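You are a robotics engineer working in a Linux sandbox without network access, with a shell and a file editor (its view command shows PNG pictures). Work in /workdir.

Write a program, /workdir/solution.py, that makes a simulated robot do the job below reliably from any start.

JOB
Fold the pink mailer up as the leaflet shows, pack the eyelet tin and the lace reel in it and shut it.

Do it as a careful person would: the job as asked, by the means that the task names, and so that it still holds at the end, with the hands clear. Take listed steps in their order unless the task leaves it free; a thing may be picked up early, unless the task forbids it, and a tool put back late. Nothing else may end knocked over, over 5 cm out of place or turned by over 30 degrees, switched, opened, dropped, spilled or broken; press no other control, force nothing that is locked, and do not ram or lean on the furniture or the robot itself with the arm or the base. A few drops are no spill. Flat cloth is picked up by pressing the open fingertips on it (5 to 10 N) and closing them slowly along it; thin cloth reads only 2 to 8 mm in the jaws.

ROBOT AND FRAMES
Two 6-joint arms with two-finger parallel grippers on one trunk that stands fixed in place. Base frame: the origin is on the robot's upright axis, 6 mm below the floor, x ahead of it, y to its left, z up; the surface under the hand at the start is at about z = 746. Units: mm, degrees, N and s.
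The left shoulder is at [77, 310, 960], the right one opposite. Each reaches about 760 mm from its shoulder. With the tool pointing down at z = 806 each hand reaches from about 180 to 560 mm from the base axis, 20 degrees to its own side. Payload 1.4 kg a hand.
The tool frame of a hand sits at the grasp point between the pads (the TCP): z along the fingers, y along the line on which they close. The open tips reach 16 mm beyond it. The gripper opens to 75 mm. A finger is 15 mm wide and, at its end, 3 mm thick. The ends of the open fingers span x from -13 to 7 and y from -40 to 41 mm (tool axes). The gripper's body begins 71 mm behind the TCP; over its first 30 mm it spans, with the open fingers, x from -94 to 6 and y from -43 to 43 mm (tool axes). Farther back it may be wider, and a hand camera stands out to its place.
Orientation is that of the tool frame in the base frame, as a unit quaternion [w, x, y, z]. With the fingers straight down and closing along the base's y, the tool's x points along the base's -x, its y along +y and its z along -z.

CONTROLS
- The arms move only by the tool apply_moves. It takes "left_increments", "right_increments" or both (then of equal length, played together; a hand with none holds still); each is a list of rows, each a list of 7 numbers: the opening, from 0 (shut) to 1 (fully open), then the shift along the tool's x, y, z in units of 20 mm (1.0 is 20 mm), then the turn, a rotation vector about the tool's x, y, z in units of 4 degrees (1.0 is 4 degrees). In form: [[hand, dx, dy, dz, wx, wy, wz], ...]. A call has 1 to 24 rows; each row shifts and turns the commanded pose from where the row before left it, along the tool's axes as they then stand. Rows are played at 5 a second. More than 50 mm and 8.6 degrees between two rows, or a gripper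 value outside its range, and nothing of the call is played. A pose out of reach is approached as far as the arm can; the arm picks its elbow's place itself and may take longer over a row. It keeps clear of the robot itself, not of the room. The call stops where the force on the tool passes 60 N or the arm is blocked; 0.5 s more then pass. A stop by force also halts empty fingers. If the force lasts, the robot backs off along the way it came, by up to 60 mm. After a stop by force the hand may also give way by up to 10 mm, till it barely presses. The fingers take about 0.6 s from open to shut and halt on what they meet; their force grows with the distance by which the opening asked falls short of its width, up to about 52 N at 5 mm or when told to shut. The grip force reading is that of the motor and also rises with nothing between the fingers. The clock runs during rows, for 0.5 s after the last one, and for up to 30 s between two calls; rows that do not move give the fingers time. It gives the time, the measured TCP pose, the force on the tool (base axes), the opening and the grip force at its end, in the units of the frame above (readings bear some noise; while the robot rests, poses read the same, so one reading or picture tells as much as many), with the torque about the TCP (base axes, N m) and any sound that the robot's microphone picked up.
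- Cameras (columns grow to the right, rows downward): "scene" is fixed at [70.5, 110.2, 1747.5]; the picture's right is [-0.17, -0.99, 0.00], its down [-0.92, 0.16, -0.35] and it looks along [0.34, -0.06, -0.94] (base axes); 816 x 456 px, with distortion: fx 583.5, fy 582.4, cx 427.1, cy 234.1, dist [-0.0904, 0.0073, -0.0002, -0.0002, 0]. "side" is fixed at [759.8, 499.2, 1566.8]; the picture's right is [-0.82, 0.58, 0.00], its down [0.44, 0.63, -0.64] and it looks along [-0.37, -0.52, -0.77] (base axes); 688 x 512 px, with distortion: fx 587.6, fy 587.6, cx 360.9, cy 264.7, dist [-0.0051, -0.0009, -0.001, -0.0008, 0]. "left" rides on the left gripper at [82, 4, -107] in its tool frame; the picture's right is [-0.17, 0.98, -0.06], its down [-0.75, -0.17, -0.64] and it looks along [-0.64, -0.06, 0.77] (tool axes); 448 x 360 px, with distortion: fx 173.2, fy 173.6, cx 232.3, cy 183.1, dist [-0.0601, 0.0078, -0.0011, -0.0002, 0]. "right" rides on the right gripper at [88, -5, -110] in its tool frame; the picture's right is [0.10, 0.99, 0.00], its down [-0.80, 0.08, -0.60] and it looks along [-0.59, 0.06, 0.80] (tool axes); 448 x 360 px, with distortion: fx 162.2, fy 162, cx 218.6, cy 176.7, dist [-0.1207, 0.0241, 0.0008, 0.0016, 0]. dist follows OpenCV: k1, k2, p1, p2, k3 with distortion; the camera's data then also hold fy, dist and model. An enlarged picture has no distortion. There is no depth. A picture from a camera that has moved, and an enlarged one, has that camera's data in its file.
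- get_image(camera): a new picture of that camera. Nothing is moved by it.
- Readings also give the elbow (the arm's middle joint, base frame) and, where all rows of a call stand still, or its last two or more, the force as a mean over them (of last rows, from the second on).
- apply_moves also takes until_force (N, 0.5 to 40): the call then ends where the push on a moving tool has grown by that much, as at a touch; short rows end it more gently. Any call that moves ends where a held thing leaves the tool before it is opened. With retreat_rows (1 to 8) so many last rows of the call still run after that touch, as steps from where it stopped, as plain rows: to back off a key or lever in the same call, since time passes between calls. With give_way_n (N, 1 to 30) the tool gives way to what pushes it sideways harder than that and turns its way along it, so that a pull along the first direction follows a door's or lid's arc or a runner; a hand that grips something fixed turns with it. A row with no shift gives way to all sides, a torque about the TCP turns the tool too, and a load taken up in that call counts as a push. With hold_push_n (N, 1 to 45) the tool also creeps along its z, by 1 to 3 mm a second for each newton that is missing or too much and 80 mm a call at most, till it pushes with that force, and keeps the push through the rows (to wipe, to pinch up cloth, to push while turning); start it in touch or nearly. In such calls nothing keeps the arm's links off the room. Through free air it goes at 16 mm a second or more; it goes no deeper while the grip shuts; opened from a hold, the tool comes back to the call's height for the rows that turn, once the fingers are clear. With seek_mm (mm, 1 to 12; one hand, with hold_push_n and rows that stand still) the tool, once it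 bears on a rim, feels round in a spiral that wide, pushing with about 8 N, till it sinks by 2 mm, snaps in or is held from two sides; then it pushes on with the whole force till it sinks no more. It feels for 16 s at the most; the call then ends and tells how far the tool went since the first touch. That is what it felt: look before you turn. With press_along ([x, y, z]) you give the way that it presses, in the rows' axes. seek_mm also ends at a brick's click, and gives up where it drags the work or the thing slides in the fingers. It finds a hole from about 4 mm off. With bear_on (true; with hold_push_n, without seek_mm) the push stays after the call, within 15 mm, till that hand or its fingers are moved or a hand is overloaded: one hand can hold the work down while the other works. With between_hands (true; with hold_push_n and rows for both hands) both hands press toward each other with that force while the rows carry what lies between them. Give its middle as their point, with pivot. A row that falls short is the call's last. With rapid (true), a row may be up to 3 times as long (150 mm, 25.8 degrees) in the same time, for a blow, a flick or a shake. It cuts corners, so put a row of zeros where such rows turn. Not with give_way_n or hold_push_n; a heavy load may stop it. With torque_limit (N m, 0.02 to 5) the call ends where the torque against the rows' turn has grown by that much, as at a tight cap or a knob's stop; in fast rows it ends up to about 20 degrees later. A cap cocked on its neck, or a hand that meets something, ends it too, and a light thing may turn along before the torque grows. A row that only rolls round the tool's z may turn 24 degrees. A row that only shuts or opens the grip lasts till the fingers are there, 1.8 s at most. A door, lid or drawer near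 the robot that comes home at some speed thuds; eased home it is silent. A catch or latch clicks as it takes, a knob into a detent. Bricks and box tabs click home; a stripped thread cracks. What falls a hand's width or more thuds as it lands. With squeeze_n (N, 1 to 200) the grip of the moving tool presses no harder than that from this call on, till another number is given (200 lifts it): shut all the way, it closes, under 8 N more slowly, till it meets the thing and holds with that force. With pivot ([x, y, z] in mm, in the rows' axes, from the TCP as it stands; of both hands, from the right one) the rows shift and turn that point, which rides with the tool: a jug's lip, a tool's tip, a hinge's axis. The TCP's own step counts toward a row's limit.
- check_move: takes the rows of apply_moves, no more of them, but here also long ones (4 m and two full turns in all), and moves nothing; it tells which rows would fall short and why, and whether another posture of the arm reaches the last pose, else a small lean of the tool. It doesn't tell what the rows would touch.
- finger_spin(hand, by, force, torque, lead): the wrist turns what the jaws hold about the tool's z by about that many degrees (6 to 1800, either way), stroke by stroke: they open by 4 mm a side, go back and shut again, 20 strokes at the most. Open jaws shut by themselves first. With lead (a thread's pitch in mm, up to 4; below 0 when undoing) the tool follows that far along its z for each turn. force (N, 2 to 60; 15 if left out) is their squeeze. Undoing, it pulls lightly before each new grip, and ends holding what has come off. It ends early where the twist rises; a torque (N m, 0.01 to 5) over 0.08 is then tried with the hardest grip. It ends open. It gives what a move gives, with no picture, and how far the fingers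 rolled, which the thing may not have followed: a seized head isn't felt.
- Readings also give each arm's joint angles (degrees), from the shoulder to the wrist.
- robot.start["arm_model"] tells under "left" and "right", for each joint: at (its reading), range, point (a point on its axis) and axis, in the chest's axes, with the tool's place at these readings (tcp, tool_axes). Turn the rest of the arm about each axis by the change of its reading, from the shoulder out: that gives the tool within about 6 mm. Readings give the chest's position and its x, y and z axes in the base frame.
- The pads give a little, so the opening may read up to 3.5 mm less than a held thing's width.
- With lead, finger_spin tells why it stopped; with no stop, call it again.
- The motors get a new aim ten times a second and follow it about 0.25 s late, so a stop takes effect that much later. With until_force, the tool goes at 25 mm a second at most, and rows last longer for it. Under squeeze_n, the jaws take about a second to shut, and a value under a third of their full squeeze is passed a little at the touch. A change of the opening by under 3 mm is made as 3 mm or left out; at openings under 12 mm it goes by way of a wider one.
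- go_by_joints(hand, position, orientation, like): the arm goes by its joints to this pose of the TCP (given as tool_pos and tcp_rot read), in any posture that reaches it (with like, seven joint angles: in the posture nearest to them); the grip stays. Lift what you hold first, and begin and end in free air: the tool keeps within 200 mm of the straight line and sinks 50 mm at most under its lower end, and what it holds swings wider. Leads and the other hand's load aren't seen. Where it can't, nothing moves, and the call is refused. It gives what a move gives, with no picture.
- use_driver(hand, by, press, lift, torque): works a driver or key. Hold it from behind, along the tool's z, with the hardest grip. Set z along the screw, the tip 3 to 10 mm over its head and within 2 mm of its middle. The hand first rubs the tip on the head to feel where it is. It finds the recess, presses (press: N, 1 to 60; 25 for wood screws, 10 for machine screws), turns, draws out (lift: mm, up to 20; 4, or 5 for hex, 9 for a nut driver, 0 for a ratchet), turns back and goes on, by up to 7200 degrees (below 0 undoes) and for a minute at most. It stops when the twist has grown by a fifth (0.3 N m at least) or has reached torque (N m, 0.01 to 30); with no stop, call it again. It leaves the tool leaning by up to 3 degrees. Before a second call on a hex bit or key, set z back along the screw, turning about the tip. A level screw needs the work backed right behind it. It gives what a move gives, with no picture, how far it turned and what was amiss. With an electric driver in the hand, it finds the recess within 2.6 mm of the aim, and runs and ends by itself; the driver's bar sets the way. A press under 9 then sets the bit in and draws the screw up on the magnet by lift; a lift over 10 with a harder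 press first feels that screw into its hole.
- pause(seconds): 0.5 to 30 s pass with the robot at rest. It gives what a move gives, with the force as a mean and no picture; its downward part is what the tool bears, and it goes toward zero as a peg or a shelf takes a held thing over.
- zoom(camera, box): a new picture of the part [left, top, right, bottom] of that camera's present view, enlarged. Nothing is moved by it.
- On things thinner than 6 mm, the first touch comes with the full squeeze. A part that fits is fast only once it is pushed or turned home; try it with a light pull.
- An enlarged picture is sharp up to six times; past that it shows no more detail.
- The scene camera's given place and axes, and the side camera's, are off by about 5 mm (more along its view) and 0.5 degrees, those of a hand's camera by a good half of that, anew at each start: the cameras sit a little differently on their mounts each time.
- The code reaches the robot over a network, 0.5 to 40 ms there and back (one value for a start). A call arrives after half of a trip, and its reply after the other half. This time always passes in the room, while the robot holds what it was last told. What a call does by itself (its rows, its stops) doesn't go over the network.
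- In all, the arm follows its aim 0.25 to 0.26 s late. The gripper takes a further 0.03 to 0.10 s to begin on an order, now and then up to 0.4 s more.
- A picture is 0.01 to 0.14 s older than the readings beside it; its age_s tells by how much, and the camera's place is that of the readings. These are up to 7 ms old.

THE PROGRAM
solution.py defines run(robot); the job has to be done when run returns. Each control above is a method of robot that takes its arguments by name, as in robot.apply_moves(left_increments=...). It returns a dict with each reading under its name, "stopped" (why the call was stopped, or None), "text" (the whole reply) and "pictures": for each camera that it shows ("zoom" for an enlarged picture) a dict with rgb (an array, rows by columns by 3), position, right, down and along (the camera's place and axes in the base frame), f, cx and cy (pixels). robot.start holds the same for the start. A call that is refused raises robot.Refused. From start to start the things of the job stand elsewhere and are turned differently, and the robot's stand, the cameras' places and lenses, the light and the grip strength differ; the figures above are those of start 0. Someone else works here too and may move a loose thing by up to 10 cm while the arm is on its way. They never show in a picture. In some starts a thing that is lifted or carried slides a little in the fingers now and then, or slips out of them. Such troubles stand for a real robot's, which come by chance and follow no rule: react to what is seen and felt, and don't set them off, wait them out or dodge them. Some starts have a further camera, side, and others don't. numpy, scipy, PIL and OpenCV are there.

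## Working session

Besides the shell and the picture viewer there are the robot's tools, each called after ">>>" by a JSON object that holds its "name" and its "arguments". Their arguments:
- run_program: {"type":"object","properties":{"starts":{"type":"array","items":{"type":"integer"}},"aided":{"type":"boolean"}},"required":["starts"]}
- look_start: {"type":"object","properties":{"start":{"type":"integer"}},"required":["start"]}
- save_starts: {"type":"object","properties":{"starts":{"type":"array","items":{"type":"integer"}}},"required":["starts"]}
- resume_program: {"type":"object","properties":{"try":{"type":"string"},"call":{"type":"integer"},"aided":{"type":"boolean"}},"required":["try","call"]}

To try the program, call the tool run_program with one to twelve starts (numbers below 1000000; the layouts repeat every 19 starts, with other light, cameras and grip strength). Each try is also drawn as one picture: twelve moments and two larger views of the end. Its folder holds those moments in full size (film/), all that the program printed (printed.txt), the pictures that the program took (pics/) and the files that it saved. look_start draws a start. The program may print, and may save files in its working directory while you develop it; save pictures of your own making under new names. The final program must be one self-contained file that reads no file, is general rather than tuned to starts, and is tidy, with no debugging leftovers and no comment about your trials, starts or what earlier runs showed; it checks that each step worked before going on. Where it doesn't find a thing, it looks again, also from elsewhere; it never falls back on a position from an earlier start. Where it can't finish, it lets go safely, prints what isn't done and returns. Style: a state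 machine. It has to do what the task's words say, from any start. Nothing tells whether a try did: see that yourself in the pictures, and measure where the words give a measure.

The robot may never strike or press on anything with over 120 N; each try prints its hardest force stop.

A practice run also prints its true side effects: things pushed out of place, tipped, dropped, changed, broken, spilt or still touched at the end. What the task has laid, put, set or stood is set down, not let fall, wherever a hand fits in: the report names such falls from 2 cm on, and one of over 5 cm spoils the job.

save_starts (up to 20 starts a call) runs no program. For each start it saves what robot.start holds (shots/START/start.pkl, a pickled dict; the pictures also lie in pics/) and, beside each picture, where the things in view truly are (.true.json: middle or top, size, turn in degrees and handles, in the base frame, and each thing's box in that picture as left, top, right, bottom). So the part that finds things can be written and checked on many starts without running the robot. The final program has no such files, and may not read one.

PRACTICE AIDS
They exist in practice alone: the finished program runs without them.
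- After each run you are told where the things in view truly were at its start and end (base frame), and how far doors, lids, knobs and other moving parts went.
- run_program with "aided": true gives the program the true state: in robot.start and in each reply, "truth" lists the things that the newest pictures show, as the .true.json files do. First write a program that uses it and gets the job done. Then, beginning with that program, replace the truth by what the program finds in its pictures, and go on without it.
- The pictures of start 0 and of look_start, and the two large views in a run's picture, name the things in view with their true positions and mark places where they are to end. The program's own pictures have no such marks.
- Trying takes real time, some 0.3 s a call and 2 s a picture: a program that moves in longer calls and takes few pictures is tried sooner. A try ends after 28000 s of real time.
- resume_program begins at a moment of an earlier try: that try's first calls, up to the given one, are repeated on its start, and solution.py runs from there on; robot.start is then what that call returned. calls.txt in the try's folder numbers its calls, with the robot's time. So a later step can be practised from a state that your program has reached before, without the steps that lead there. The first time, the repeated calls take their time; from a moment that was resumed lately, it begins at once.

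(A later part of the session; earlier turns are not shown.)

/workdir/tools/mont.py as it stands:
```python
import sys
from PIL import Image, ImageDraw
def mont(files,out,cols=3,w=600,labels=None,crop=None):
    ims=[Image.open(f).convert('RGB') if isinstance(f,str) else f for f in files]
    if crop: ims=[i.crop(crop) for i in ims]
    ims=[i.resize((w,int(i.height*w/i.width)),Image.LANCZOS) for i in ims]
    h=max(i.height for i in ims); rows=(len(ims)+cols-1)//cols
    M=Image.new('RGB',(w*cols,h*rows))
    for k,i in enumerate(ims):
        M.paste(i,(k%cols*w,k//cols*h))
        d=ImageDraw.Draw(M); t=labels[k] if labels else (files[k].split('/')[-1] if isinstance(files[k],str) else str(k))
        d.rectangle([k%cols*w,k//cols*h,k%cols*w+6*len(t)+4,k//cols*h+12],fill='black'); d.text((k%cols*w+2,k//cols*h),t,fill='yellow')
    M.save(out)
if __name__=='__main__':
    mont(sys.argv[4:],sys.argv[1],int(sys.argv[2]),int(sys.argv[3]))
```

View /workdir/runs/141_start262/film.png

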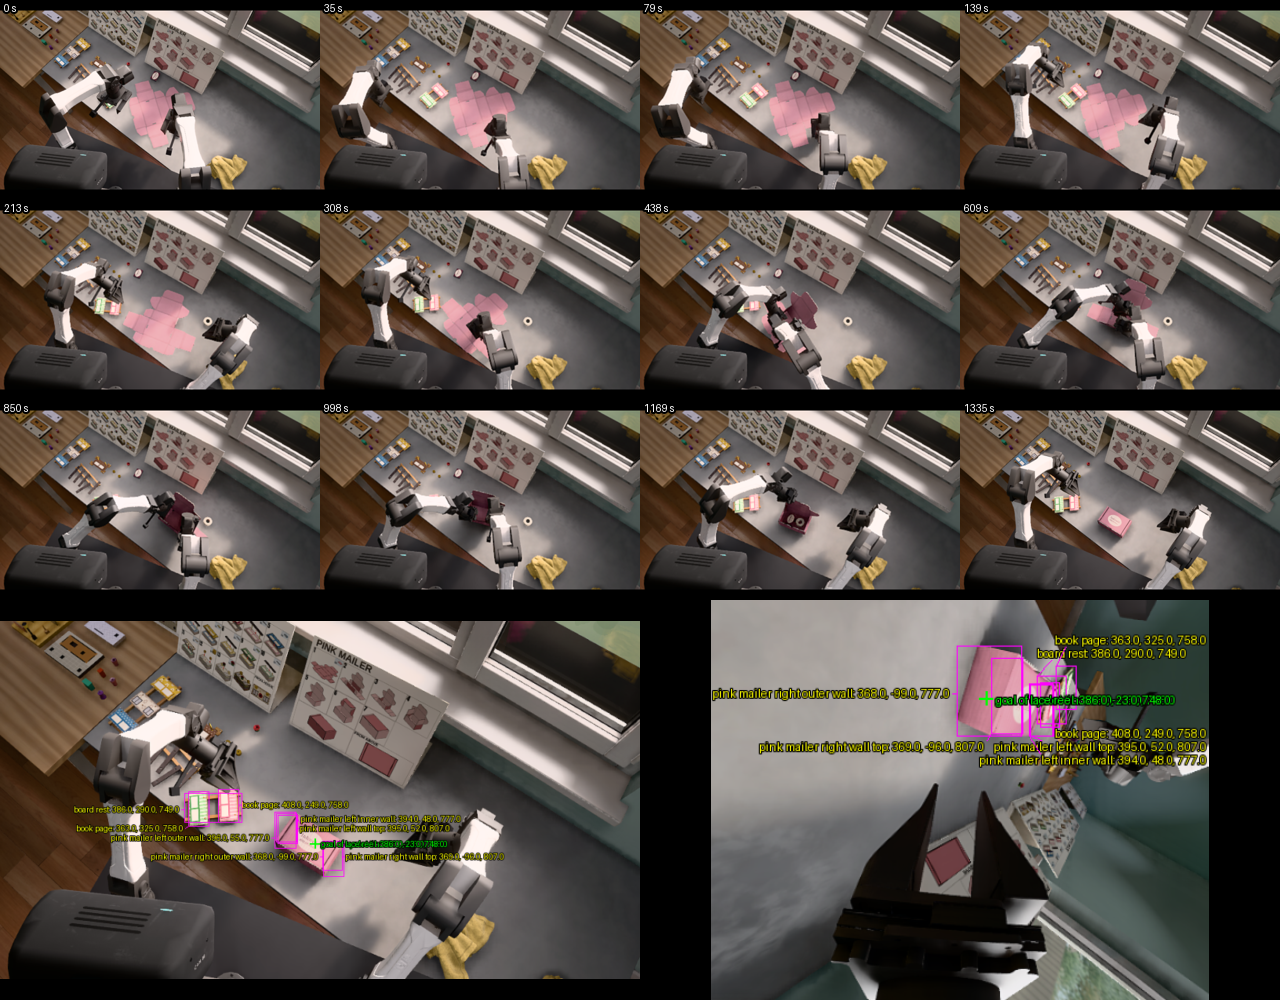

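```bash
cd /workdir; cat src/i_room.py
```

```text
# ---------------------------------------------------------------- making room for a step

HOME = vec(390, -30)
AMPLE = 10
LEAST_ELBOW = 46
THING_RADIUS = {'lace reel': 27, 'eyelet tin': 38}
ON_TABLE = vec((-40, 60, 0), (-40, -60, 0), (40, 78, 0), (40, -78, 0))


class DryArm(Arm):
    """An arm that only notes where its moves end, or all their rows."""

    def __init__(self, arm, all_rows):
        vars(self).update(vars(arm), queue=[], stop=None, all_rows=all_rows)

    def pose(self):
        return self.goal

    def holds(self, least, most):
        return True

    def add(self, goal, force, _):
        self.goal, self.force = goal, force
        self.queue.append(self.stop)
        if self.all_rows:
            self.note()

    def to(self, *where, **how):
        super().to(*where, **how)
        self.note()

    def note(self):
        self.stop = self.queue[-1] = (self, self.goal, self.point, self.grip, self.force, self.work)


class Rehearsal(Job):
    """A step that is gone through without moving, to tell by how many millimetres it clears its limits."""

    def __init__(self, job, *acts, avoid=()):
        vars(self).update(vars(job), body=self, angles=dict(job.angles), things=dict(job.things),
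                          clicked=set(job.clicked), news='click')
        self.arms = {hand: DryArm(arm, len(avoid) > 0) for hand, arm in job.body.arms.items()}
        self.left, self.right = self.arms.values()
        self.avoid, self.stages, self.shapes = avoid, {}, {}
        for act in acts:
            act(self)
            self.stand_back(self.left, self.right)
            self.play()
        self.stages, self.shapes = list(self.stages.values()), np.unique(np.vstack(list(self.shapes.values())).round(), axis=0)

    def play(self, **_):
        paths = [arm.queue or [arm.stop] for arm in self.arms.values()]
        for row in range(max(map(len, paths))):
            stops = [stop for path in paths if (stop := path[min(row, len(path) - 1)])]
            self.stages[tuple(map(id, stops))] = stops
        self.shapes[(*self.angles.values(), *self.mailer.flat)] = self.card()
        self.left.queue, self.right.queue = [], []

    def stand_back(self, *arms):
        for arm in arms:
            arm.stop = None
            arm.queue.append(None)

    def pause(self, *_):
        pass

    def glance(self, _):
        """The mailer comes a little nearer as its back wall is turned up."""
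        self.set_mailer(self.mailer @ frame(origin=-8 * EX))

    def stage_margin(self, stops, motion):
        margins, real, commanded = [AMPLE], [], []
        for arm, goal, point, grip, force, work in stops:
            q, room = arm.joints_at(motion @ goal)
            read = arm.read_joints(q)[0]
            middles, radii = arm.balls(q)
            real.append((middles, radii))
            commanded.append(arm_balls(arm.hand, read + arm.yielding(read, point, force), grip))
            fingers, others = np.split(self.table.gaps(middles) - radii, [FINGER_BALLS])
            margins += [2 * room + 4, q[2] - LEAST_ELBOW, fingers.min() + 12, others.min() + 2,
                        chest_gap(commanded[-1]) - CHEST_ROOM - 4]
            if len(self.avoid):
                margins.append((cdist(middles, apply(work, self.avoid)).min(1) - radii).min() - 8)
        return min(margins + [arm_gap(*real) + 4, arm_gap(*commanded) + 7] if len(stops) == 2 else margins)

    def arm_margin(self, margin, floor, motion=np.eye(4)):
        """The least of a margin and those of the arms; the reckoning ends as soon as it is under the floor."""
        for index, stops in enumerate(list(self.stages)):
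            if margin <= floor:
                break
            if (less := self.stage_margin(stops, motion)) < margin:
                margin = less
                self.stages.insert(0, self.stages.pop(index))
        return margin

    def margin(self, floor=-np.inf, motion=np.eye(4)):
        """The margin of card and arms, with the mailer moved."""
        return self.arm_margin(min(self.table.gaps(apply(motion, self.shapes)).min() + 3,
                                   self.table.inset(apply(motion @ self.mailer, ON_TABLE)).min()), floor, motion)

    def low_points(self):
        """Points where card or a hand comes as low as the things' tops."""
        hands = [apply(goal, HAND_BALLS[:, :3]) + HAND_BALLS[:, 3:] * unit((x, y, -1))
                 for stops in self.stages for _, goal, *_ in stops for x in (-1, 1) for y in (-1, 1)]
        points = np.vstack([self.shapes, *hands])
        return points[points[:, 2] < self.table.height + THING_HEIGHT + 6]


def choose(options, cost, margin):
    """The option whose margin, less its cost, is greatest, and that margin."""
    best = (-np.inf, None, -np.inf)
    for option in sorted(options, key=cost):
        floor = best[0] + cost(option)
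        if floor >= AMPLE:
            break
        if (value := min(margin(option, floor), AMPLE)) > floor:
            best = (value - cost(option), option, value)
    return best[1:]


def raised_card(job):
    card = job.card()
    return card[card[:, 2] > job.table.height + 14]


def way_to(job, spot, count):
    return [blend(job.mailer, spot, share, vec(60, 0, 0)) for share in np.arange(1, count + 1) / count]


def best_spot(job, step_margin):
    """The mailer's pose that suits a step best of those that it can be slid to, and its margin."""
    card, back = job.card(), inverse(job.mailer)
    now = min(job.table.gaps(card).min(), -2)

    def margin(spot, floor):
        value = step_margin(floor, spot @ back)
        for pose in way_to(job, spot, 6) if value > floor else ():
            value = min(value, job.table.gaps(apply(pose @ back, card)).min() - now + 15)
        return value

    spots = [frame(turn(yaw * EZ), (x, y, job.mailer[2, 3]))
             for x in range(260, 441, 10) for y in range(-210, 151, 20) for yaw in range(-35, 36, 5)]
    return choose(spots, lambda spot: np.linalg.norm(spot[:2, 3] - HOME) / 25 + 8 * abs(spot[1, 0]), margin)


def pull_blank(job, spot):
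    """Draws the flat blank nearer, with the fingertips on the table behind its side walls."""
    arms = job.left, job.right
    for arm in arms:
        arm.to((64, 170 * arm.sign, 90), across(arm, 30), CORNER, 0, pace=40)
        arm.to((64, 170 * arm.sign, 8))
    job.body.play()
    for arm in arms:
        arm.to((62, 170 * arm.sign, -2), force=-EZ, pace=3)
        arm.to((45, 170 * arm.sign, -3), force=(-3, 0, -6), pace=4)
    for pose in way_to(job, spot, 4):
        job.set_mailer(pose)
        for arm in arms:
            arm.to((45, 170 * arm.sign, -3), force=(-3, 0, -6), pace=7)
        job.body.play()
    for arm in arms:
        arm.to(arm.place() + 8 * EX, rows=2)
        let_up(arm)


def fold_first_ear(job):
    """Folds the back ear that is easier to reach where the blank lies, or first draws the blank nearer."""
    def cost(option):
        (_, hold, heading, back), pull = option
        return abs(hold[0] - 45) / 12 + abs(heading) / 20 + abs(back) / 4 + (pull and 5 + pull / 30)

    def margin(option, floor):
        spot = job.mailer @ frame(origin=-option[1] * EX)
        on_table = job.table.inset(apply(spot, ON_TABLE)).min() if option[1] else AMPLE
        return rehearsal(*option[0]).arm_margin(on_table, floor, spot @ inverse(job.mailer))

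    @functools.cache
    def rehearsal(hand, *stance):
        return Rehearsal(job, lambda dry: fold_back_ear(dry, dry.arms[hand], *stance))

    stances = itertools.product(HANDS, ((0, 50), (20, 50), (40, 65), (80, 60)), (0, -25, 25, -50, 50), (0, -10, 12))
    ((hand, *stance), pull), _ = choose(itertools.product(stances, (0, 40, 60, 80, 100, 130)), cost, margin)
    if pull:
        pull_blank(job, job.mailer @ frame(origin=-pull * EX))
    else:
        fold_back_ear(job, job.body.arms[hand], *stance)


def slide_mailer(job, spot, hand, lean):
    """Slides the mailer over the table by its front wall or, with the hand leaning back, by a back ear."""
    arm = job.body.arms[hand]
    if lean is None:
        hold_front_wall(job, arm)
    else:
        take_back_ear(job, arm, lean)
    arm.by(4 * EZ, rows=2)
    held = inverse(job.mailer) @ arm.goal
    for pose in way_to(job, spot, 4):
        job.set_mailer(pose)
        arm.to(apply(held, arm.point), held[:3, :3], pace=8, swing=2)
    arm.by(-3 * EZ, rows=2)
    job.body.play()
    leave_pinch(arm)


def handles(job):
    """The ways to take hold of the mailer."""
    if job.angles['front'] > 70:
        open_above = job.angles['lid'] + job.angles['flap'] / 5 < 25
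        return [(hand, None) for hand in HANDS if open_above and not 20 < job.angles[hand + ' outer'] < 80]
    return [(hand, lean) for hand in HANDS for lean in (0, 15, 30) if job.angles[hand + ' back ear'] > 70]


def shift_mailer(job, spot):
    def margin(handle, floor):
        return Rehearsal(job, lambda dry: slide_mailer(dry, spot, *handle)).arm_margin(AMPLE, floor)

    handle, _ = choose(handles(job), lambda handle: (handle[1] or 0) / 15, margin)
    slide_mailer(job, spot, *handle)


# ---------------------------------------------------------------- moving and packing the things

GRASP = vec(0, 0, 10)
PACK_LEAN = 35
Grasp = namedtuple('Grasp', 'hand heading lean width askew lengthwise')


def shoulder_bearing(hand, place):
    return np.degrees(np.arctan2(place[1] - 300 * SIGN[hand], place[0] - 60))


def grasps(job, name, leans):
    """The ways to take a thing that are within reach. The tin squares itself up in jaws that are a little askew."""
    thing = job.things[name]
    for hand, lean, off in itertools.product(HANDS, leans, range(-180, 180, 10)):
        heading, askew, width = (thing.yaw + off + 180) % 360 - 180, 0, 49
        lengthwise = 'tin' in name and abs(cos(off)) < 0.7
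        if 'tin' in name:
            askew, width = abs((off + 45) % 90 - 45), 60 if lengthwise else 42
        grasp, arm = Grasp(hand, heading, lean, width * thing.scale, askew, lengthwise), job.body.arms[hand]
        rotation = turn(heading * EZ) @ across(arm, lean)
        if askew <= (0 if lengthwise else 20) and abs(heading - shoulder_bearing(hand, thing.place)) < 100:
            if arm.joints_at(frame(rotation, thing.place + 10 * EZ - rotation @ GRASP))[1] > -8:
                yield grasp


def awkwardness(grasp, place):
    return (abs(grasp.heading - shoulder_bearing(grasp.hand, place)) / 40 + grasp.askew / 5 + abs(grasp.lean - 30) / 10
            + 4 * grasp.lengthwise - SIGN[grasp.hand] * place[1] / 100)


def over(arm, place, heading, lean, height, **how):
    """Queues bringing the jaws to a thing's place on the table, or so much higher."""
    arm.work = np.eye(4)
    low = 1.5 + (CORNER - GRASP) @ vec(abs(sin(lean)), 0, cos(lean))
    arm.to(place + (low + height) * EZ, turn(heading * EZ) @ across(arm, lean), GRASP, **how)


def carry_low(job, name, grasp, place, heading):
    """Queues carrying a thing close over the table."""
    arm, start = job.body.arms[grasp.hand], job.things[name].place
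    way = np.linspace(start, place, 30)
    gaps = [np.linalg.norm(way - thing.place, axis=1) - 35 for other, thing in job.loose_things().items() if other != name]
    height = np.interp(np.min([job.table.gaps(way), *gaps]), (-30, -10, 35, 36), (48, 30, 30, 14))
    for share in np.linspace(0, 1, 5):
        over(arm, start + share * (place - start), grasp.heading + share * (heading - grasp.heading), grasp.lean, height, pace=20)


def fetch_margin(job, name, grasp, place, heading, floor):
    def act(dry):
        arm = dry.arms[grasp.hand]
        for height in (60, 0):
            over(arm, job.things[name].place, grasp.heading, grasp.lean, height, grip=74, pace=40, swing=12)
        carry_low(dry, name, grasp, place, heading)

    fingers = job.things[name].place + np.outer((-42, 42), turn(grasp.heading * EZ) @ EY)
    return Rehearsal(job, act, avoid=raised_card(job)).arm_margin(job.table.gaps(fingers).min() + 8, floor)


def pick_up(job, name, grasp):
    """Looks at the thing once more from over it, and takes it. If it is gone, the hand goes back the way it came.

    Glare can hide a thing from the hand's camera: where the scene camera finds it again at the same place, that counts."""
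    body, arm, thing = job.body, job.body.arms[grasp.hand], job.things[name]
    park(body, job.other(arm))
    over(arm, thing.place, grasp.heading, grasp.lean, 60, grip=74, pace=40)
    arm.to()
    body.play(squeeze_n=200)
    near = find_thing(job.hand_view(arm), job.table, name, thing.place, 90)
    sharp, found_again = near.match > GOOD_MATCH, np.linalg.norm(thing.place - job.missed_at) < 8
    if near.match > FAINT_MATCH and np.linalg.norm(near.place - thing.place) < 15 or found_again and not sharp:
        thing = job.things[name] = near if sharp else thing
        over(arm, thing.place, grasp.heading, grasp.lean, 24)
        body.play()
        over(arm, thing.place + arm.lag() / 2, grasp.heading, grasp.lean, 0, pace=8)
        arm.to(grip=0, rows=7)
        body.play(squeeze_n=18)
        if arm.holds(grasp.width - 9, grasp.width + 7):
            job.held = name, grasp
            return
        arm.to(grip=74, rows=4)
    job.things[name], job.missed_at = None, thing.place
    job.moved_aside.discard(name)
    over(arm, thing.place, grasp.heading, grasp.lean, 60)
    job.stand_back(arm)
    body.play()
    raise Trouble(f'the {name} is not where it lay')


def carry_out(job, name, grasp):
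    """Plays the queued moves of a hand that holds a thing."""
    job.body.play(loaded=True)
    if not job.body.arms[grasp.hand].holds(grasp.width - 10, grasp.width + 8):
        raise Trouble(f'the {name} has slipped')


def put_down(job, name, grasp, place, heading):
    """Sets the held thing down on the table below it."""
    arm = job.body.arms[grasp.hand]
    over(arm, place, heading, grasp.lean, 0, pace=7)
    carry_out(job, name, grasp)
    job.held = None
    arm.to(grip=74, rows=4)
    arm.by(60 * EZ)


def put_back(job):
    """Brings a thing that is still in the fingers back to where it lay."""
    (name, grasp), job.held = job.held, None
    arm, place = job.body.arms[grasp.hand], job.things[name].place
    carry_out(job, name, grasp)
    arm.by((job.table.height + 100 - apply(arm.goal, GRASP)[2]) * EZ)
    over(arm, place, grasp.heading, grasp.lean, 90)
    put_down(job, name, grasp, place, grasp.heading)
    job.body.play()


def side_places(job, name, hand, zone):
    """A few places for a thing on one side of the mailer, and the worth of each."""
    start, s = job.things[name].place, SIGN[hand]
    places = vec(*itertools.product(range(280, 651, 10), HOME[1] + s * np.arange(190, 461, 10), [start[2]]))
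    zone = np.vstack([zone, job.card(), *(DOT_POINTS + (*HOME + (x, 0), start[2]) for x in (-30, 30))])
    room = np.min([job.table.gaps(places) - 45, job.table.inset(places) - 45, cdist(places, zone).min(1) - 50,
                   *(np.linalg.norm(places - thing.place, axis=1) - 100
                     for other, thing in job.loose_things().items() if other != name)], 0)
    far = np.linalg.norm(places[:, :2] - HOME - (110, 260 * s), axis=1) + 0.3 * np.linalg.norm(places - start, axis=1)
    worth = np.minimum(room, AMPLE) - far / 25
    for _ in range(4):
        place = places[worth.argmax()]
        yield place, worth.max() + min(job.table.gaps(np.linspace(start, place, 30)).min() + 30, 0)
        worth[np.linalg.norm(places - place, axis=1) < 50] = -1e3


def make_way(job, place):
    """Slides the mailer away from a place that it bars. Tells whether that was of any use."""
    def clearance(motion):
        return (cdist(apply(motion, card)[:, :2], lane[:, :2]).min() - 60) / 4

    def margin(floor, motion):
        value = clearance(motion)
        return value if value <= floor else min(value, max(hold.margin(floor, motion) for hold in holds))

    card, shoulder = job.card(), vec(60, np.copysign(300, place[1] - job.mailer[1, 3]), place[2])
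    lane = place + np.outer((0, 50), unit(shoulder - place))
    holds = [Rehearsal(job, lambda dry: slide_mailer(dry, dry.mailer, *handle)) for handle in handles(job)]
    if not holds or clearance(np.eye(4)) > AMPLE - 4:
        return False
    spot, value = best_spot(job, margin)
    if of_use := value > clearance(np.eye(4)) + 4:
        shift_mailer(job, spot)
    return of_use


def set_aside(job, name, zone):
    """Puts a thing where it is clear of these points and easy to take."""
    start, places = job.place_of(name), {hand: list(side_places(job, name, hand, zone)) for hand in HANDS}
    ways = [(grasp, place, shoulder_bearing(grasp.hand, place) - 45 * SIGN[grasp.hand] * grasp.lengthwise, worth)
            for grasp in grasps(job, name, (-25, -12, 0, 10, 20, 30, 38, 45)) for place, worth in places[grasp.hand]]
    if not ways:
        raise Trouble(f'the {name} is out of reach')
    (grasp, place, heading, _), margin = choose(ways, lambda way: awkwardness(way[0], start) - way[3] + AMPLE,
                                                lambda way, floor: fetch_margin(job, name, *way[:3], floor))
    if margin < -3 and make_way(job, start):
        job.look()
        return set_aside(job, name, zone)
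    pick_up(job, name, grasp)
    carry_low(job, name, grasp, place, heading)
    put_down(job, name, grasp, place, heading)
    job.things[name] = job.things[name]._replace(place=place, yaw=heading + 90 * grasp.lengthwise)
    job.moved_aside.add(name)


def pack_grasp(job, name, tray):
    """The best grasp from which a thing can go straight into a tray at this pose, and its margin."""
    place = job.place_of(name)
    return choose([grasp for grasp in grasps(job, name, [PACK_LEAN]) if not grasp.lengthwise],
                  lambda grasp: awkwardness(grasp, place),
                  lambda grasp, floor: fetch_margin(job, name, grasp, *beside(tray, grasp.hand), floor))


def beside(tray, hand):
    return apply(tray, (-5, 185 * SIGN[hand], -CARD / 2)), turn_of(tray[:3, :3])[2]


def put_in_tray(job, name, grasp, y):
    """Lowers the held thing into the tray. The hand leans toward the middle to stay clear of the wall."""
    arm = job.body.arms[grasp.hand]
    arm.work = job.mailer
    arm.to((-5, 140 * arm.sign, 92), across(arm, PACK_LEAN), GRASP)
    arm.to((0, y, 90), across(arm, PACK_LEAN, -8 * np.sign(y) * arm.sign))
    arm.to((4, y, 45), pace=15)
    carry_out(job, name, grasp)
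    arm.to(vec(4, y, 19) + arm.lag() / 2, pace=7)
    carry_out(job, name, grasp)
    job.held = None
    arm.to(grip=arm.width + 7, rows=4)
    arm.by(25 * EZ, pace=8)
    arm.to((-5, y, 95))
    arm.to((-5, 200 * arm.sign, 105), across(arm, PACK_LEAN))


def reach_into_tray(job):
    for arm in (job.left, job.right):
        put_in_tray(job, None, Grasp(arm.hand, 0, PACK_LEAN, 45, 0, False), 30 * arm.sign)
        over(arm, *beside(job.mailer, arm.hand), PACK_LEAN, 30)
        job.stand_back(arm)
        job.body.play()


def pack(job, name):
    """Puts a thing in the free half of the tray, or first where it can be taken for that."""
    grasp, margin = pack_grasp(job, name, job.mailer)
    if grasp is None or margin < -3 and name not in job.moved_aside:
        set_aside(job, name, job.card())
        return
    arm = job.body.arms[grasp.hand]
    pick_up(job, name, grasp)
    carry_low(job, name, grasp, *beside(job.mailer, grasp.hand))
    carry_out(job, name, grasp)
    y = 27 * (-np.sign(sum(job.packed.values())) or arm.sign)
    put_in_tray(job, name, grasp, y)
    job.packed[name] = y
```

```bash
cd /workdir; ls runs/141_start262/pics | head -80 | tr '\n' ' '; sed -n 55,125p runs/141_start262/calls.txt | cut -c1-150
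```

```text
000_left.json 000_left.png 000_right.json 000_right.png 000_scene.json 000_scene.png 000_side.json 000_side.png 002_scene.json 002_scene.png 004_zoom.json 004_zoom.png 006_left.json 006_left.png 009_left.json 009_left.png 011_left.json 011_left.png 013_left.json 013_left.png 015_left.json 015_left.png 018_left.json 018_left.png 020_left.json 020_left.png 022_left.json 022_left.png 025_left.json 025_left.png 027_left.json 027_left.png 029_left.json 029_left.png 032_zoom.json 032_zoom.png 034_right.json 034_right.png 037_right.json 037_right.png 039_right.json 039_right.png 041_right.json 041_right.png 043_right.json 043_right.png 046_right.json 046_right.png 048_right.json 048_right.png 051_right.json 051_right.png 053_right.json 053_right.png 055_right.json 055_right.png 058_right.json 058_right.png 060_zoom.json 060_zoom.png 061_scene.json 061_scene.png 063_zoom.json 063_zoom.png 064_zoom.json 064_zoom.png 065_left.json 065_left.png 066_right.json 066_right.png 070_right.json 070_right.png 077_zoom.json 077_zoom.png 078_zoom.json 078_zoom.png 079_left.json 079_left.png 080_right.json 080_right.png 55 59.6 s zoom
56 59.7 s zoom
57 59.7 s get_image
58 59.7 s get_image
59 70.2 s apply_moves
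60 72.7 s apply_moves
61 72.7 s get_image
62 73.7 s apply_moves
63 78.8 s apply_moves
64 82.6 s apply_moves
65 86.4 s apply_moves
66 86.5 s zoom
67 86.5 s zoom
68 86.5 s get_image
69 86.5 s get_image
70 95.8 s apply_moves
71 98.4 s apply_moves
72 98.4 s get_image
73 99.4 s apply_moves
74 104.5 s apply_moves
75 107.4 s apply_moves
76 111.3 s apply_moves
77 111.3 s zoom
78 111.4 s zoom
79 111.4 s get_image
80 111.4 s get_image
81 126.7 s apply_moves
82 129.7 s apply_moves
83 130.8 s apply_moves
84 131.9 s apply_moves
85 133.2 s apply_moves
86 138.6 s apply_moves
87 139.5 s apply_moves
88 139.5 s zoom
89 139.5 s zoom
90 139.6 s get_image
91 139.6 s get_image
92 148.9 s apply_moves
93 150.2 s apply_moves
94 154.2 s apply_moves
95 155.9 s apply_moves
96 157.8 s apply_moves
97 159.0 s apply_moves
98 160.1 s apply_moves
99 161.2 s apply_moves
100 164.4 s apply_moves
101 166.1 s apply_moves
102 171.1 s apply_moves
103 177.6 s pause
104 181.7 s apply_moves
105 187.1 s apply_moves
106 187.8 s apply_moves
107 187.8 s zoom
108 187.9 s zoom
109 187.9 s get_image
110 187.9 s get_image
111 199.6 s apply_moves
112 201.5 s apply_moves
113 206.9 s apply_moves
114 209.0 s apply_moves
115 212.7 s apply_moves
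116 212.8 s zoom
117 212.8 s zoom
118 212.8 s get_image
119 212.8 s get_image
120 221.6 s apply_moves
121 221.6 s zoom
122 224.3 s apply_moves
123 224.3 s get_image
124 226.2 s apply_moves
125 226.2 s get_image
```

```bash
cd /workdir; grep -n "page\|rest" runs/141_start262/log.txt | head -20 | cut -c1-250; sed -n 1,60p runs/141_start262/log.txt | cut -c1-220
```

```text
MARK 0 find the blank t=0
fit left [0.6 0.2 0.7 0.7 1.1 0.8 0.4 1.6 0.9 0.9 0.3] [ 0.4 -0.5 -0.2  2.7  2.7 -6. ]
fit right [0.4 0.7 0.1 0.4 0.2 1.3 0.9 0.3 0.4 0.3 0.3] [ 0.7 -0.1 -0.1 -3.3 -0.1  1.1]
W [ -9.9   8.2 -14.7] [427.9  36.6 731.3] -51
  see 58 (428,37,-51) 
  thing 58 reel 0.91 [ 379. -157.] -2
  thing 58  tin 0.77 [653. 104.] -2
MARK 58 move the lace reel aside t=60
  choose set_aside right h28 l30 w46 a0 to [ 500. -290.] 8 m=10 0s
  thing 61 reel 0.88 [ 379. -157.] -5
  see 69 (428,37,-51) 
  thing 69 reel 0.88 [ 500. -290.] 1 err [ 0. -4.]
MARK 69 move the eyelet tin aside t=86
  choose set_aside left h-17 l38 w40 a10 to [630. 210.] 3 m=1 0s
  thing 72  tin 0.72 [655. 105.] -5
  see 80 (428,37,-51) 
  thing 80  tin 0.84 [630. 209.] 3
MARK 80 fold a first ear t=111
  choose fold_first_ear (('right', (40, 65), 25, 0), 60) m=10 4s
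  see 91 (395,77,-50) lbe=-2 rbe=2
MARK 91 fold a first ear t=140
  choose fold_first_ear (('right', (40, 65), 25, 0), 0) m=10 0s
  see 110 (395,77,-50) lbe=-3 rbe=106
  choose best_spot (340,-50,0) m=-3 4s
MARK 110 shift the mailer t=188
  choose shift_mailer ('right', 0) m=10 0s
  see 119 (342,-50,0) rfe=6 rbe=96 TRUE rbe=90
  choose best_spot (340,10,-25) m=1 3s
MARK 119 calibrate anew t=213
fit left [0.6 0.8 1.1 2.  0.7 0.3 1.  1.2 1.4 0.4 1.3] [ 0.6  0.5 -0.2  2.1  2.8 -5.8]
fit right [0.3 1.3 0.3 0.9 1.8 0.7 0.4 0.5 2.7 1.1 0.9] [ 0.5  0.2  0.2 -4.1 -0.1  1. ]
  see 174 (342,-50,0) 
  choose best_spot (340,10,-25) m=2 4s
MARK 174 shift the mailer t=275
  choose shift_mailer ('right', 0) m=10 0s
  see 182 (340,7,-25) 
  choose best_spot (340,10,-25) m=2 4s
MARK 182 fold the left back ear t=296
  see 199 (343,9,-25) lbe=109
  choose best_spot (340,30,-35) m=8 2s
MARK 199 shift the mailer t=343
  choose shift_mailer ('right', 0) m=10 0s
  see 207 (342,28,-35) 
MARK 207 calibrate anew t=361
fit left [0.6 0.3 0.9 1.7 1.  1.1 1.  1.8 1.2 0.7 0.6] [ 0.4 -0.2  0.4  2.2  2.8 -6. ]
fit right [0.3 0.7 0.8 0.5 0.8 0.9 0.3 0.4 2.9 1.1 0.4] [ 0.7 -0.6 -0.2 -3.3  0.2  1. ]
  see 262 (342,29,-35) 
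MARK 262 raise the back wall t=419
  see 275 (343,29,-35) back=22
MARK 275 raise the back wall t=455
  see 288 (342,28,-36) back=38 flap=8 TRUE flap=-0
MARK 288 lift the front wall t=492
  see 300 (352,24,-35) base=0 front=45 back=40 TRUE flap=-0
MARK 300 steady the back wall t=529
  see 313 (352,24,-35) back=41 TRUE flap=-0
  choose best_spot (400,-50,0) m=-3 3s
MARK 313 shift the mailer t=566
  choose shift_mailer ('left', 15) m=10 0s
  see 321 (397,-48,0) lbe=91
  choose best_spot (400,-50,0) m=-3 3s
```

```bash
cd /workdir; ls runs/141_start262/pics/*zoom.png | sed -n 3,16p | tr '\n' ' '; P=runs/141_start262/pics; python3 tools/mont.py v/m.png 4 400 $(ls $P/*zoom.png | sed -n 6,15p)
```

```text
runs/141_start262/pics/060_zoom.png runs/141_start262/pics/063_zoom.png runs/141_start262/pics/064_zoom.png runs/141_start262/pics/077_zoom.png runs/141_start262/pics/078_zoom.png runs/141_start262/pics/091_zoom.png runs/141_start262/pics/092_zoom.png runs/141_start262/pics/104_zoom.png runs/141_start262/pics/105_zoom.png runs/141_start262/pics/127_zoom.png runs/141_start262/pics/128_zoom.png runs/141_start262/pics/138_zoom.png runs/141_start262/pics/139_zoom.png runs/141_start262/pics/143_zoom.png 
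```

View /workdir/v/m.png

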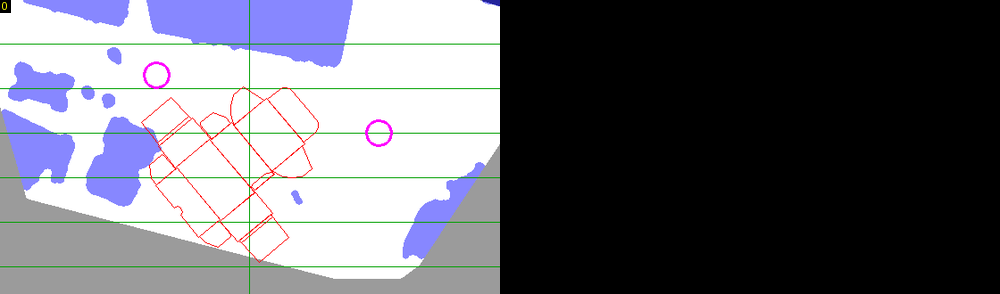

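```bash
cd /workdir; cat src/c_utable.py; cat tools/map.py; cat tools/clear.py; python3 tools/map.py 141:262:110
```

```text
# ---------------------------------------------------------------- the table and the things on it

TABLE_PLAN = Plan((140, -560), (800, 560), 2)
CLUTTER_HEIGHT = 20
THING_HEIGHT = 17.5
Thing = namedtuple('Thing', 'match place yaw scale')


def slopes(image):
    """The slope of an image on a plan, along x and along y."""
    return np.stack([cv2.Sobel(image, -1, 0, 1), cv2.Sobel(image, -1, 1, 0)], -1) / 8


def distance_from(mask):
    """For each cell of the table's plan how far it is from a mask; below 0 within it."""
    outside, inside = (cv2.distanceTransform(part.astype('u1'), cv2.DIST_L2, 5) for part in (mask == 0, mask > 0))
    return np.clip(outside - inside, -300, 300) * TABLE_PLAN.step


class Table:
    """Where the table top is bare, where other things stand on it, and where it ends."""

    def __init__(self, view, blank):
        self.height = blank[2, 3] - CARD / 2
        pixels = TABLE_PLAN.pixels(view, self.height)
        self.seen = view.holds(pixels)
        shades = np.log(sample(view.rgb, pixels) + 20)
        edges = np.linalg.norm(slopes(shades), axis=-1).max(-1) > 0.042
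        edges = cv2.morphologyEx(edges.astype('u1'), cv2.MORPH_OPEN, np.ones((2, 2)))
        card = cv2.dilate(TABLE_PLAN.mask([apply(blank, outline) for *_, outline in PANELS.values()]), disc(4))
        smooth = cv2.morphologyEx((self.seen & (edges + card == 0)).astype('u1'), cv2.MORPH_OPEN, disc(4))
        parts = cv2.connectedComponents(smooth)[1]
        beside = (cv2.dilate(card, disc(10)) & smooth) > 0
        tint = shades - np.median(shades[beside], 0)
        bare = np.isin(parts, parts[beside & (np.ptp(tint, axis=-1) < 0.05) & (abs(tint[..., 1]) < 0.3)])
        under_base = np.round(TABLE_PLAN.cells(apply(blank, PANELS['base'][3]))).astype('i4')
        hull = cv2.convexHull(np.vstack([cv2.findNonZero(bare.astype('u1')).reshape(-1, 2), under_base]))
        top = cv2.fillConvexPoly(np.zeros_like(card), hull, 1)
        self.from_edge = distance_from(top == 0)
        near_side = np.maximum.accumulate(top, 0) == 0
        clutter = self.seen & ~bare & ~near_side & (card == 0)
        self.clutter = cv2.morphologyEx(clutter.astype('u1'), cv2.MORPH_OPEN, disc(3))
        self.from_clutter = distance_from(self.clutter)

    def free(self, place):
        """Notes that what stands at a place is a thing of the job, not clutter."""
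        self.clutter[np.linalg.norm(TABLE_PLAN.xy - place[:2], axis=-1) < 48] = 0
        self.clutter = cv2.morphologyEx(self.clutter, cv2.MORPH_OPEN, disc(3))
        self.from_clutter = distance_from(self.clutter)

    def look_up(self, distances, points):
        return sample(distances, np.clip(TABLE_PLAN.cells(points), 0, vec(*distances.shape[::-1]) - 1))

    def gaps(self, points):
        """How far points are from the clutter, which is taken to be the higher the wider it is."""
        beside = self.look_up(self.from_clutter, points)
        return beside + np.maximum(points[:, 2] - self.height - CLUTTER_HEIGHT, 0)

    def inset(self, points):
        return self.look_up(self.from_edge, points)


def oval(half_length, half_width):
    angles = np.radians(np.arange(0, 360, 9))
    round_one = np.column_stack([np.cos(angles), np.sin(angles), 0 * angles])
    return round_one * (half_length, half_width, 0), unit(round_one * (half_width, half_length, 0))


# Outlines on a thing's top: points, outward normals, and whether it gets brighter (1), darker (-1) or either outward.
MARKINGS = {
    'lace reel': [(*oval(11.3, 11.3), 1), (*oval(25.8, 25.8), -1)],
    'eyelet tin': [(*oval(27.5, 18), -1), (*rim_of(vec((30, 21, 0), (-30, 21, 0), (-30, -21, 0), (30, -21, 0))), 0)],
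}


def edge_ways(normals):
    """An edge's direction with its sense, and without it."""
    x, y = normals[..., 0], normals[..., 1]
    return np.stack([x, y, x * x - y * y, 2 * x * y], -1)


def marking(name, yaw, scale):
    """Points on a thing's outlines, and weights on the edge ways that are expected there."""
    rotation = turn(yaw * EZ).T
    weights = [edge_ways(normals @ rotation) * (sense, sense, 1 - abs(sense), 1 - abs(sense)) / (2 * len(normals))
               for _, normals, sense in MARKINGS[name]]
    return scale * np.vstack([points for points, *_ in MARKINGS[name]]) @ rotation, np.vstack(weights)


def find_thing(view, table, name, middle=vec(470, 0), reach=560):
    """The best match for a thing within reach of a place. One that stands free counts for more."""
    plan = Plan(np.maximum(middle[:2] - reach, (120, -600)), np.minimum(middle[:2] + reach, (820, 600)), 2)
    top = table.height + THING_HEIGHT
    slope = slopes(np.log(sample(view.rgb[..., 1], plan.pixels(view, top)) + 20))
    steep = np.linalg.norm(slope, axis=-1, keepdims=True)
    ways = (edge_ways(unit(slope)) * steep / (steep + 0.02)).astype('f4')
    ring = cv2.circle(np.zeros((65, 65), 'f4'), (32, 32), 28, 1, 6)
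    crowded = cv2.filter2D(sample(table.clutter, TABLE_PLAN.cells(plan.xy)).astype('f4'), -1, 0.3 * ring / ring.sum())
    found = []
    for yaw in range(0, 180, 12) if 'tin' in name else [0]:
        points, weights = marking(name, yaw, 1)
        template = np.zeros((41, 41, 4), 'f4')
        np.add.at(template, tuple(np.round(points[:, :2] / 2).astype(int).T + 20), weights)
        _, match, _, (column, row) = cv2.minMaxLoc(cv2.matchTemplate(ways, template, cv2.TM_CCORR) - crowded[20:-20, 20:-20])
        found.append((match, *plan.xy[row + 20, column + 20], yaw, 1))

    def score(x):
        points, weights = marking(name, x[2], np.clip(x[3], 0.88, 1.12))
        return (sample(ways, plan.cells(points[:, :2] + x[:2])) * weights).sum() - sample(crowded, plan.cells([x]))[0]

    x = climb(score, vec(*max(found)[1:]), vec(1, 1, 3, 0.04), 10)
    return Thing(score(x), vec(*x[:2], table.height), x[2], np.clip(x[3], 0.88, 1.12))
exec(open('/workdir/tools/env.py').read())
ims=[]
for a in sys.argv[1:]:
    r,s,n=a.split(':'); d=pickle.load(open('runs/%s_start%s/mark_%03d.pkl'%(r,s,int(n)),'rb')); c,off=(cv2.imdecode(m,0) for m in d['table'][1:])
    im=np.dstack([255-100*off-120*c,255-100*off-120*c,255-100*off]).astype('u1'); P=placed_panels(d['job']['mailer'],d['job']['angles'])
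    for x in range(200,800,100): im[int((x-140)/2)]=(0,160,0)
    im[:,280]=(0,160,0)
    for T,(*_,o) in zip(P,PANELS.values()): cv2.polylines(im,[np.round(TABLE_PLAN.cells(apply(T,o))).astype('i4')],True,(255,0,0))
    for t in d['things'].values():
        if t: cv2.circle(im,tuple(int(v) for v in TABLE_PLAN.cells(t[1][None])[0]),14,(255,0,255),2)
    ims.append(im[::-1,::-1])
show(ims,2,500)
exec(open('/workdir/tools/env.py').read())
CFG={}; RESUME=[]; _p=print; _c=choose
exec(open('/workdir/dbg/dbg.py').read()); print=_p; choose=_c
import inspect,multiprocessing as mp
SRC=open('/workdir/src/i_room.py').read()
SRC=SRC[SRC.index('    def stage_margin'):SRC.index('    def arm_margin')]
import textwrap
def variant(k):
    ns={}; exec(textwrap.dedent(SRC).replace('.min() + 12','.min() + %d'%k),globals(),ns); Rehearsal.stage_margin=ns['stage_margin']
class RR: T={}; W=None
def one(d):
    marks=[pickle.load(open(f,'rb')) for f in sorted(glob.glob(d+'/mark_*.pkl'))]; out=d.split('/')[-1]
    for want in ('stand the front wall up','shut the lid'):
        m=[m for m in marks if m['name']==want][:1]
        if not m: continue
        job=restore(m[0],RR()); job.failures=0; st=STATES[want]; out+=' ||'
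        coming=[STATES[n] for n in states_left(job)[:st.plans]]
        for k in (12,2):
            variant(k); r=Rehearsal(job,*(unless_done(l) for l in coming for _ in range(2) if l.plans)); spot,mm=best_spot(job,r.margin)
            cam=apply(spot,(-11,228,32))
            out+=' (%.0f,%.0f,%.0f) m%.0f'%(*spot[:2,3],turn_of(spot[:3,:3])[2],mm)+(' cam%.0f'%job.table.look_up(job.table.from_clutter,cam[None])[0] if 'lid' in want else '')
    return out
if __name__=='__main__':
    ds={int(d.split('start')[1])%19:d for r in ('118','127','128','134') for d in glob.glob('/workdir/runs/%s_start*'%r)}
    with mp.Pool(4) as p: print('\n'.join(p.map(one,[ds[k] for k in sorted(ds)])))
```

View /workdir/v/m.png

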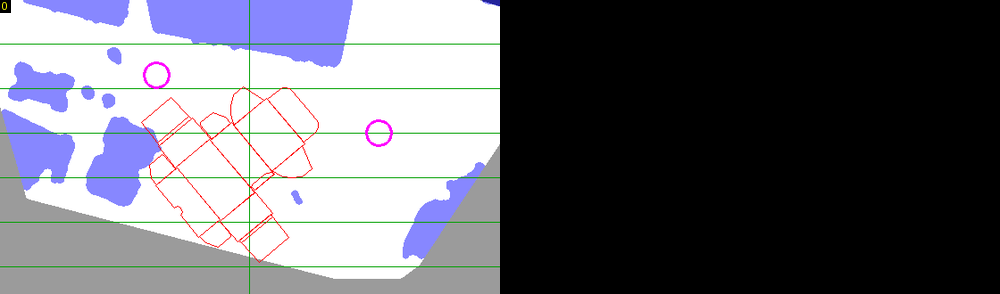

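```bash
cd /workdir; cat src/z_run.py; grep -n "def blend" -A10 src/a_kin.py
```

```text
# ---------------------------------------------------------------- the state machine

# What a state does, how to tell that it is done, the creases that it moves, how often it is tried,
# for how many states from this one on the mailer's place is chosen, whether the work can go on without it,
# and what is rehearsed in place of its act.
State = namedtuple('State', 'act done moves tries plans optional stand_in', defaults=((), 4, 1, False, None))


def at_least(**least):
    return lambda job: all(job.angles[name] >= angle for name, angle in least.items())


def either(*tests):
    return lambda job: any(test(job) for test in tests)


def side_states(hand):
    """The states that fold one side of the mailer, with the hand of that side."""
    def by_hand(act):
        return lambda job: act(job, job.body.arms[hand])

    def folded(panel, angle, or_else):
        return either(at_least(**{f'{hand} {panel}': angle}), or_else), [f'{hand} {panel}']

    def creased(job):
        return job.angles[wall[1]] + job.angles[wall[2]] >= (25 if job.angles[wall[0]] >= 35 else 75)

    def seated(job):
        return hand in job.clicked and job.tries[f'press the {hand} tab home'] > 0

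    wall = [f'{hand} {panel}' for panel in ('outer', 'top', 'inner')]
    locked = at_least(**{wall[0]: 82})
    return {
        'back ear': State(by_hand(fold_back_ear), *folded('back ear', 75, at_least(back=20)), 6, 3),
        'front ear': State(by_hand(fold_front_ear), *folded('front ear', 62, creased)),
        'outer wall': State(by_hand(lift_side_wall), either(creased, locked), wall),
        'inner wall': State(by_hand(lock_side_wall), locked, wall + ['back'], 5),
        'tab': State(by_hand(press_tab_home), seated, ['back'], 1, optional=True),
        'wing': State(by_hand(fold_wing), *folded('wing', 80, at_least(flap=25))),
    }


def packing(name):
    return State(lambda job: pack(job, name), lambda job: name in job.packed, tries=7, stand_in=reach_into_tray)


SHUT = either(at_least(lid=74, flap=72), at_least(lid=85))
LEFT, RIGHT = side_states('left'), side_states('right')
STATES = {
    'find the blank': State(survey, lambda job: job.mailer is not None, plans=0),
    'make out how the mailer lies': State(lambda job: job.body.pause(2), lambda job: job.match > GOOD_MATCH,
                                          ['base', 'front', 'back', 'lid', 'left outer', 'right outer'], 3, 0),
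    'fold a first ear': State(fold_first_ear, either(LEFT['back ear'].done, RIGHT['back ear'].done),
                              ['left back ear', 'right back ear'], 8),
    'fold the left back ear': LEFT['back ear'],
    'fold the right back ear': RIGHT['back ear'],
    'set the base down': State(set_base_down, lambda job: job.angles['base'] < 10, ['base'], 6, 0),
    'raise the back wall': State(raise_back_wall, either(at_least(back=30), at_least(front=65)), ['back'], 6),
    'lift the front wall': State(raise_front_wall, at_least(front=25), ['base', 'front', 'back']),
    'steady the back wall': State(raise_back_wall, either(at_least(back=43), at_least(front=65)), ['back'], 1, optional=True),
    'stand the front wall up': State(fold_front_wall, at_least(front=74), ['front'], plans=9),
    'fold the right front ear': RIGHT['front ear'],
    'fold the left front ear': LEFT['front ear'],
    'raise the left outer wall': LEFT['outer wall'],
    'lock the left inner wall': LEFT['inner wall'],
    'press the left tab home': LEFT['tab'],
    'raise the right outer wall': RIGHT['outer wall'],
    'lock the right inner wall': RIGHT['inner wall'],
    'press the right tab home': RIGHT['tab']._replace(tries=2),
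    'press the left tab again': LEFT['tab']._replace(tries=2),
    'pack the eyelet tin': packing('eyelet tin'),
    'pack the lace reel': packing('lace reel'),
    'fold the left wing': LEFT['wing'],
    'fold the right wing': RIGHT['wing'],
    'stand the lid up': State(open_lid, either(lambda job: job.angles['lid'] < 34, SHUT), ['lid', 'flap'], 6),
    'crease the tuck flap': State(crease_flap, at_least(flap=33), ['flap']),
    'shut the lid': State(tuck_flap, SHUT, ['lid', 'flap'], 5),
    'press the lid home': State(press_lid_home, at_least(lid=90), ['lid'], 1, optional=True),
    'make the lid stay down': State(press_lid_home, at_least(lid=83), ['lid'], 2),
}


def states_left(job):
    return [name for name, state in STATES.items()
            if not (state.done(job) or state.optional and job.tries[name] >= state.tries)]


def unless_done(state):
    return lambda job: state.done(job) or (state.stand_in or state.act)(job)


def preparations(job, state):
    """The names and acts of what has to come before a state: finding things, moving them aside, shifting the mailer."""
    if job.mailer is not None and not all(job.things.values()):
        yield 'look for the things', seek_things
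    if not state.plans:
        return
    coming = [STATES[name] for name in states_left(job)[:1 if job.failures else state.plans]]
    rehearsal = Rehearsal(job, *(unless_done(later) for later in coming for _ in range(2) if later.plans))
    spot, back = job.mailer, inverse(job.mailer)
    if handles(job) and (margin := rehearsal.margin()) < 4 + 3 * job.failures:
        better, better_margin = best_spot(job, rehearsal.margin)
        spot = better if better_margin > margin + 3 else spot
    card = job.card()
    low = card[card[:, 2] < job.table.height + THING_HEIGHT + 6]
    zone = np.vstack([apply(spot @ back, rehearsal.low_points()), *(apply(pose @ back, low) for pose in way_to(job, spot, 8))])
    for name, thing in job.loose_things().items():
        behind_lid = job.angles['back'] < 60 and abs(thing.place[1] - HOME[1]) < 170
        if behind_lid or np.linalg.norm((zone - thing.place)[:, :2], axis=1).min() < THING_RADIUS[name] + 4:
            yield f'move the {name} aside', lambda job, name=name: set_aside(job, name, np.vstack([zone, low]))
    if spot is not job.mailer:
        yield 'shift the mailer', lambda job: shift_mailer(job, spot)
    if job.angles['back'] < 8 and np.linalg.norm(job.mailer[:3, 3] - job.calibrated_at) > 70:
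        yield 'calibrate anew', lambda job: calibrate(job, job.mailer)


def let_go(job):
    """Sets a held thing down and draws the open hands back and up, last the one that holds the mailer."""
    body, mishaps = job.body, contextlib.suppress(Trouble, job.robot.Refused)
    arms = sorted(body.arms.values(), key=lambda arm: (arm.holds(0.8, 5), -arm.force[2]))
    pressing = [arm for arm in arms if arm.grip > 0 and arm.force[2] < -11]
    if job.held:
        with mishaps:
            body.forget_moves()
            put_back(job)
    for arm in arms:
        for _ in range(3):
            with mishaps:
                body.forget_moves()
                arm.to(point=TIP, grip=arm.grip if arm in pressing else 74 if arm.holds(5, 76) else 30, rows=4)
                with mishaps:
                    arm.by(14 * (arm in pressing) * EZ, pace=5)
                    arm.by(-50 * arm.goal[:3, 2] @ arm.work[:3, :3], pace=10)
                with mishaps:
                    arm.by((0, 25 * arm.sign, 70))
                body.play(squeeze_n=200)
                break


def perform(job, name, act, moves):
    """Carries an act out and looks at what came of it."""
    try:
        act(job)
        job.look(moves)
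    except (Trouble, job.robot.Refused) as trouble:
        print(f'{name}: {trouble}')
        let_go(job)
        if job.mailer is not None:
            with contextlib.suppress(Trouble, job.robot.Refused):
                job.look(moves)


def work(job):
    """The machine's state is always the first one that the cameras don't show as done."""
    tries = job.tries
    while (left := states_left(job)) and tries[name := left[0]] < STATES[name].tries:
        state, job.failures = STATES[name], tries[name]
        for step, act in preparations(job, state):
            if tries[name, tries[name], step] < 4:
                tries[name, tries[name], step] += 1
                perform(job, step, act, ())
                break
        else:
            perform(job, name, state.act, state.moves)
            tries[name] += 1
    if left:
        print('Not done: ' + ', '.join(left))
    else:
        print('The mailer is folded, packed and shut.', *(f'Its {hand} tab gave no click.' for hand in set(HANDS) - job.clicked))


def run(robot):
    work(Job(robot))
```

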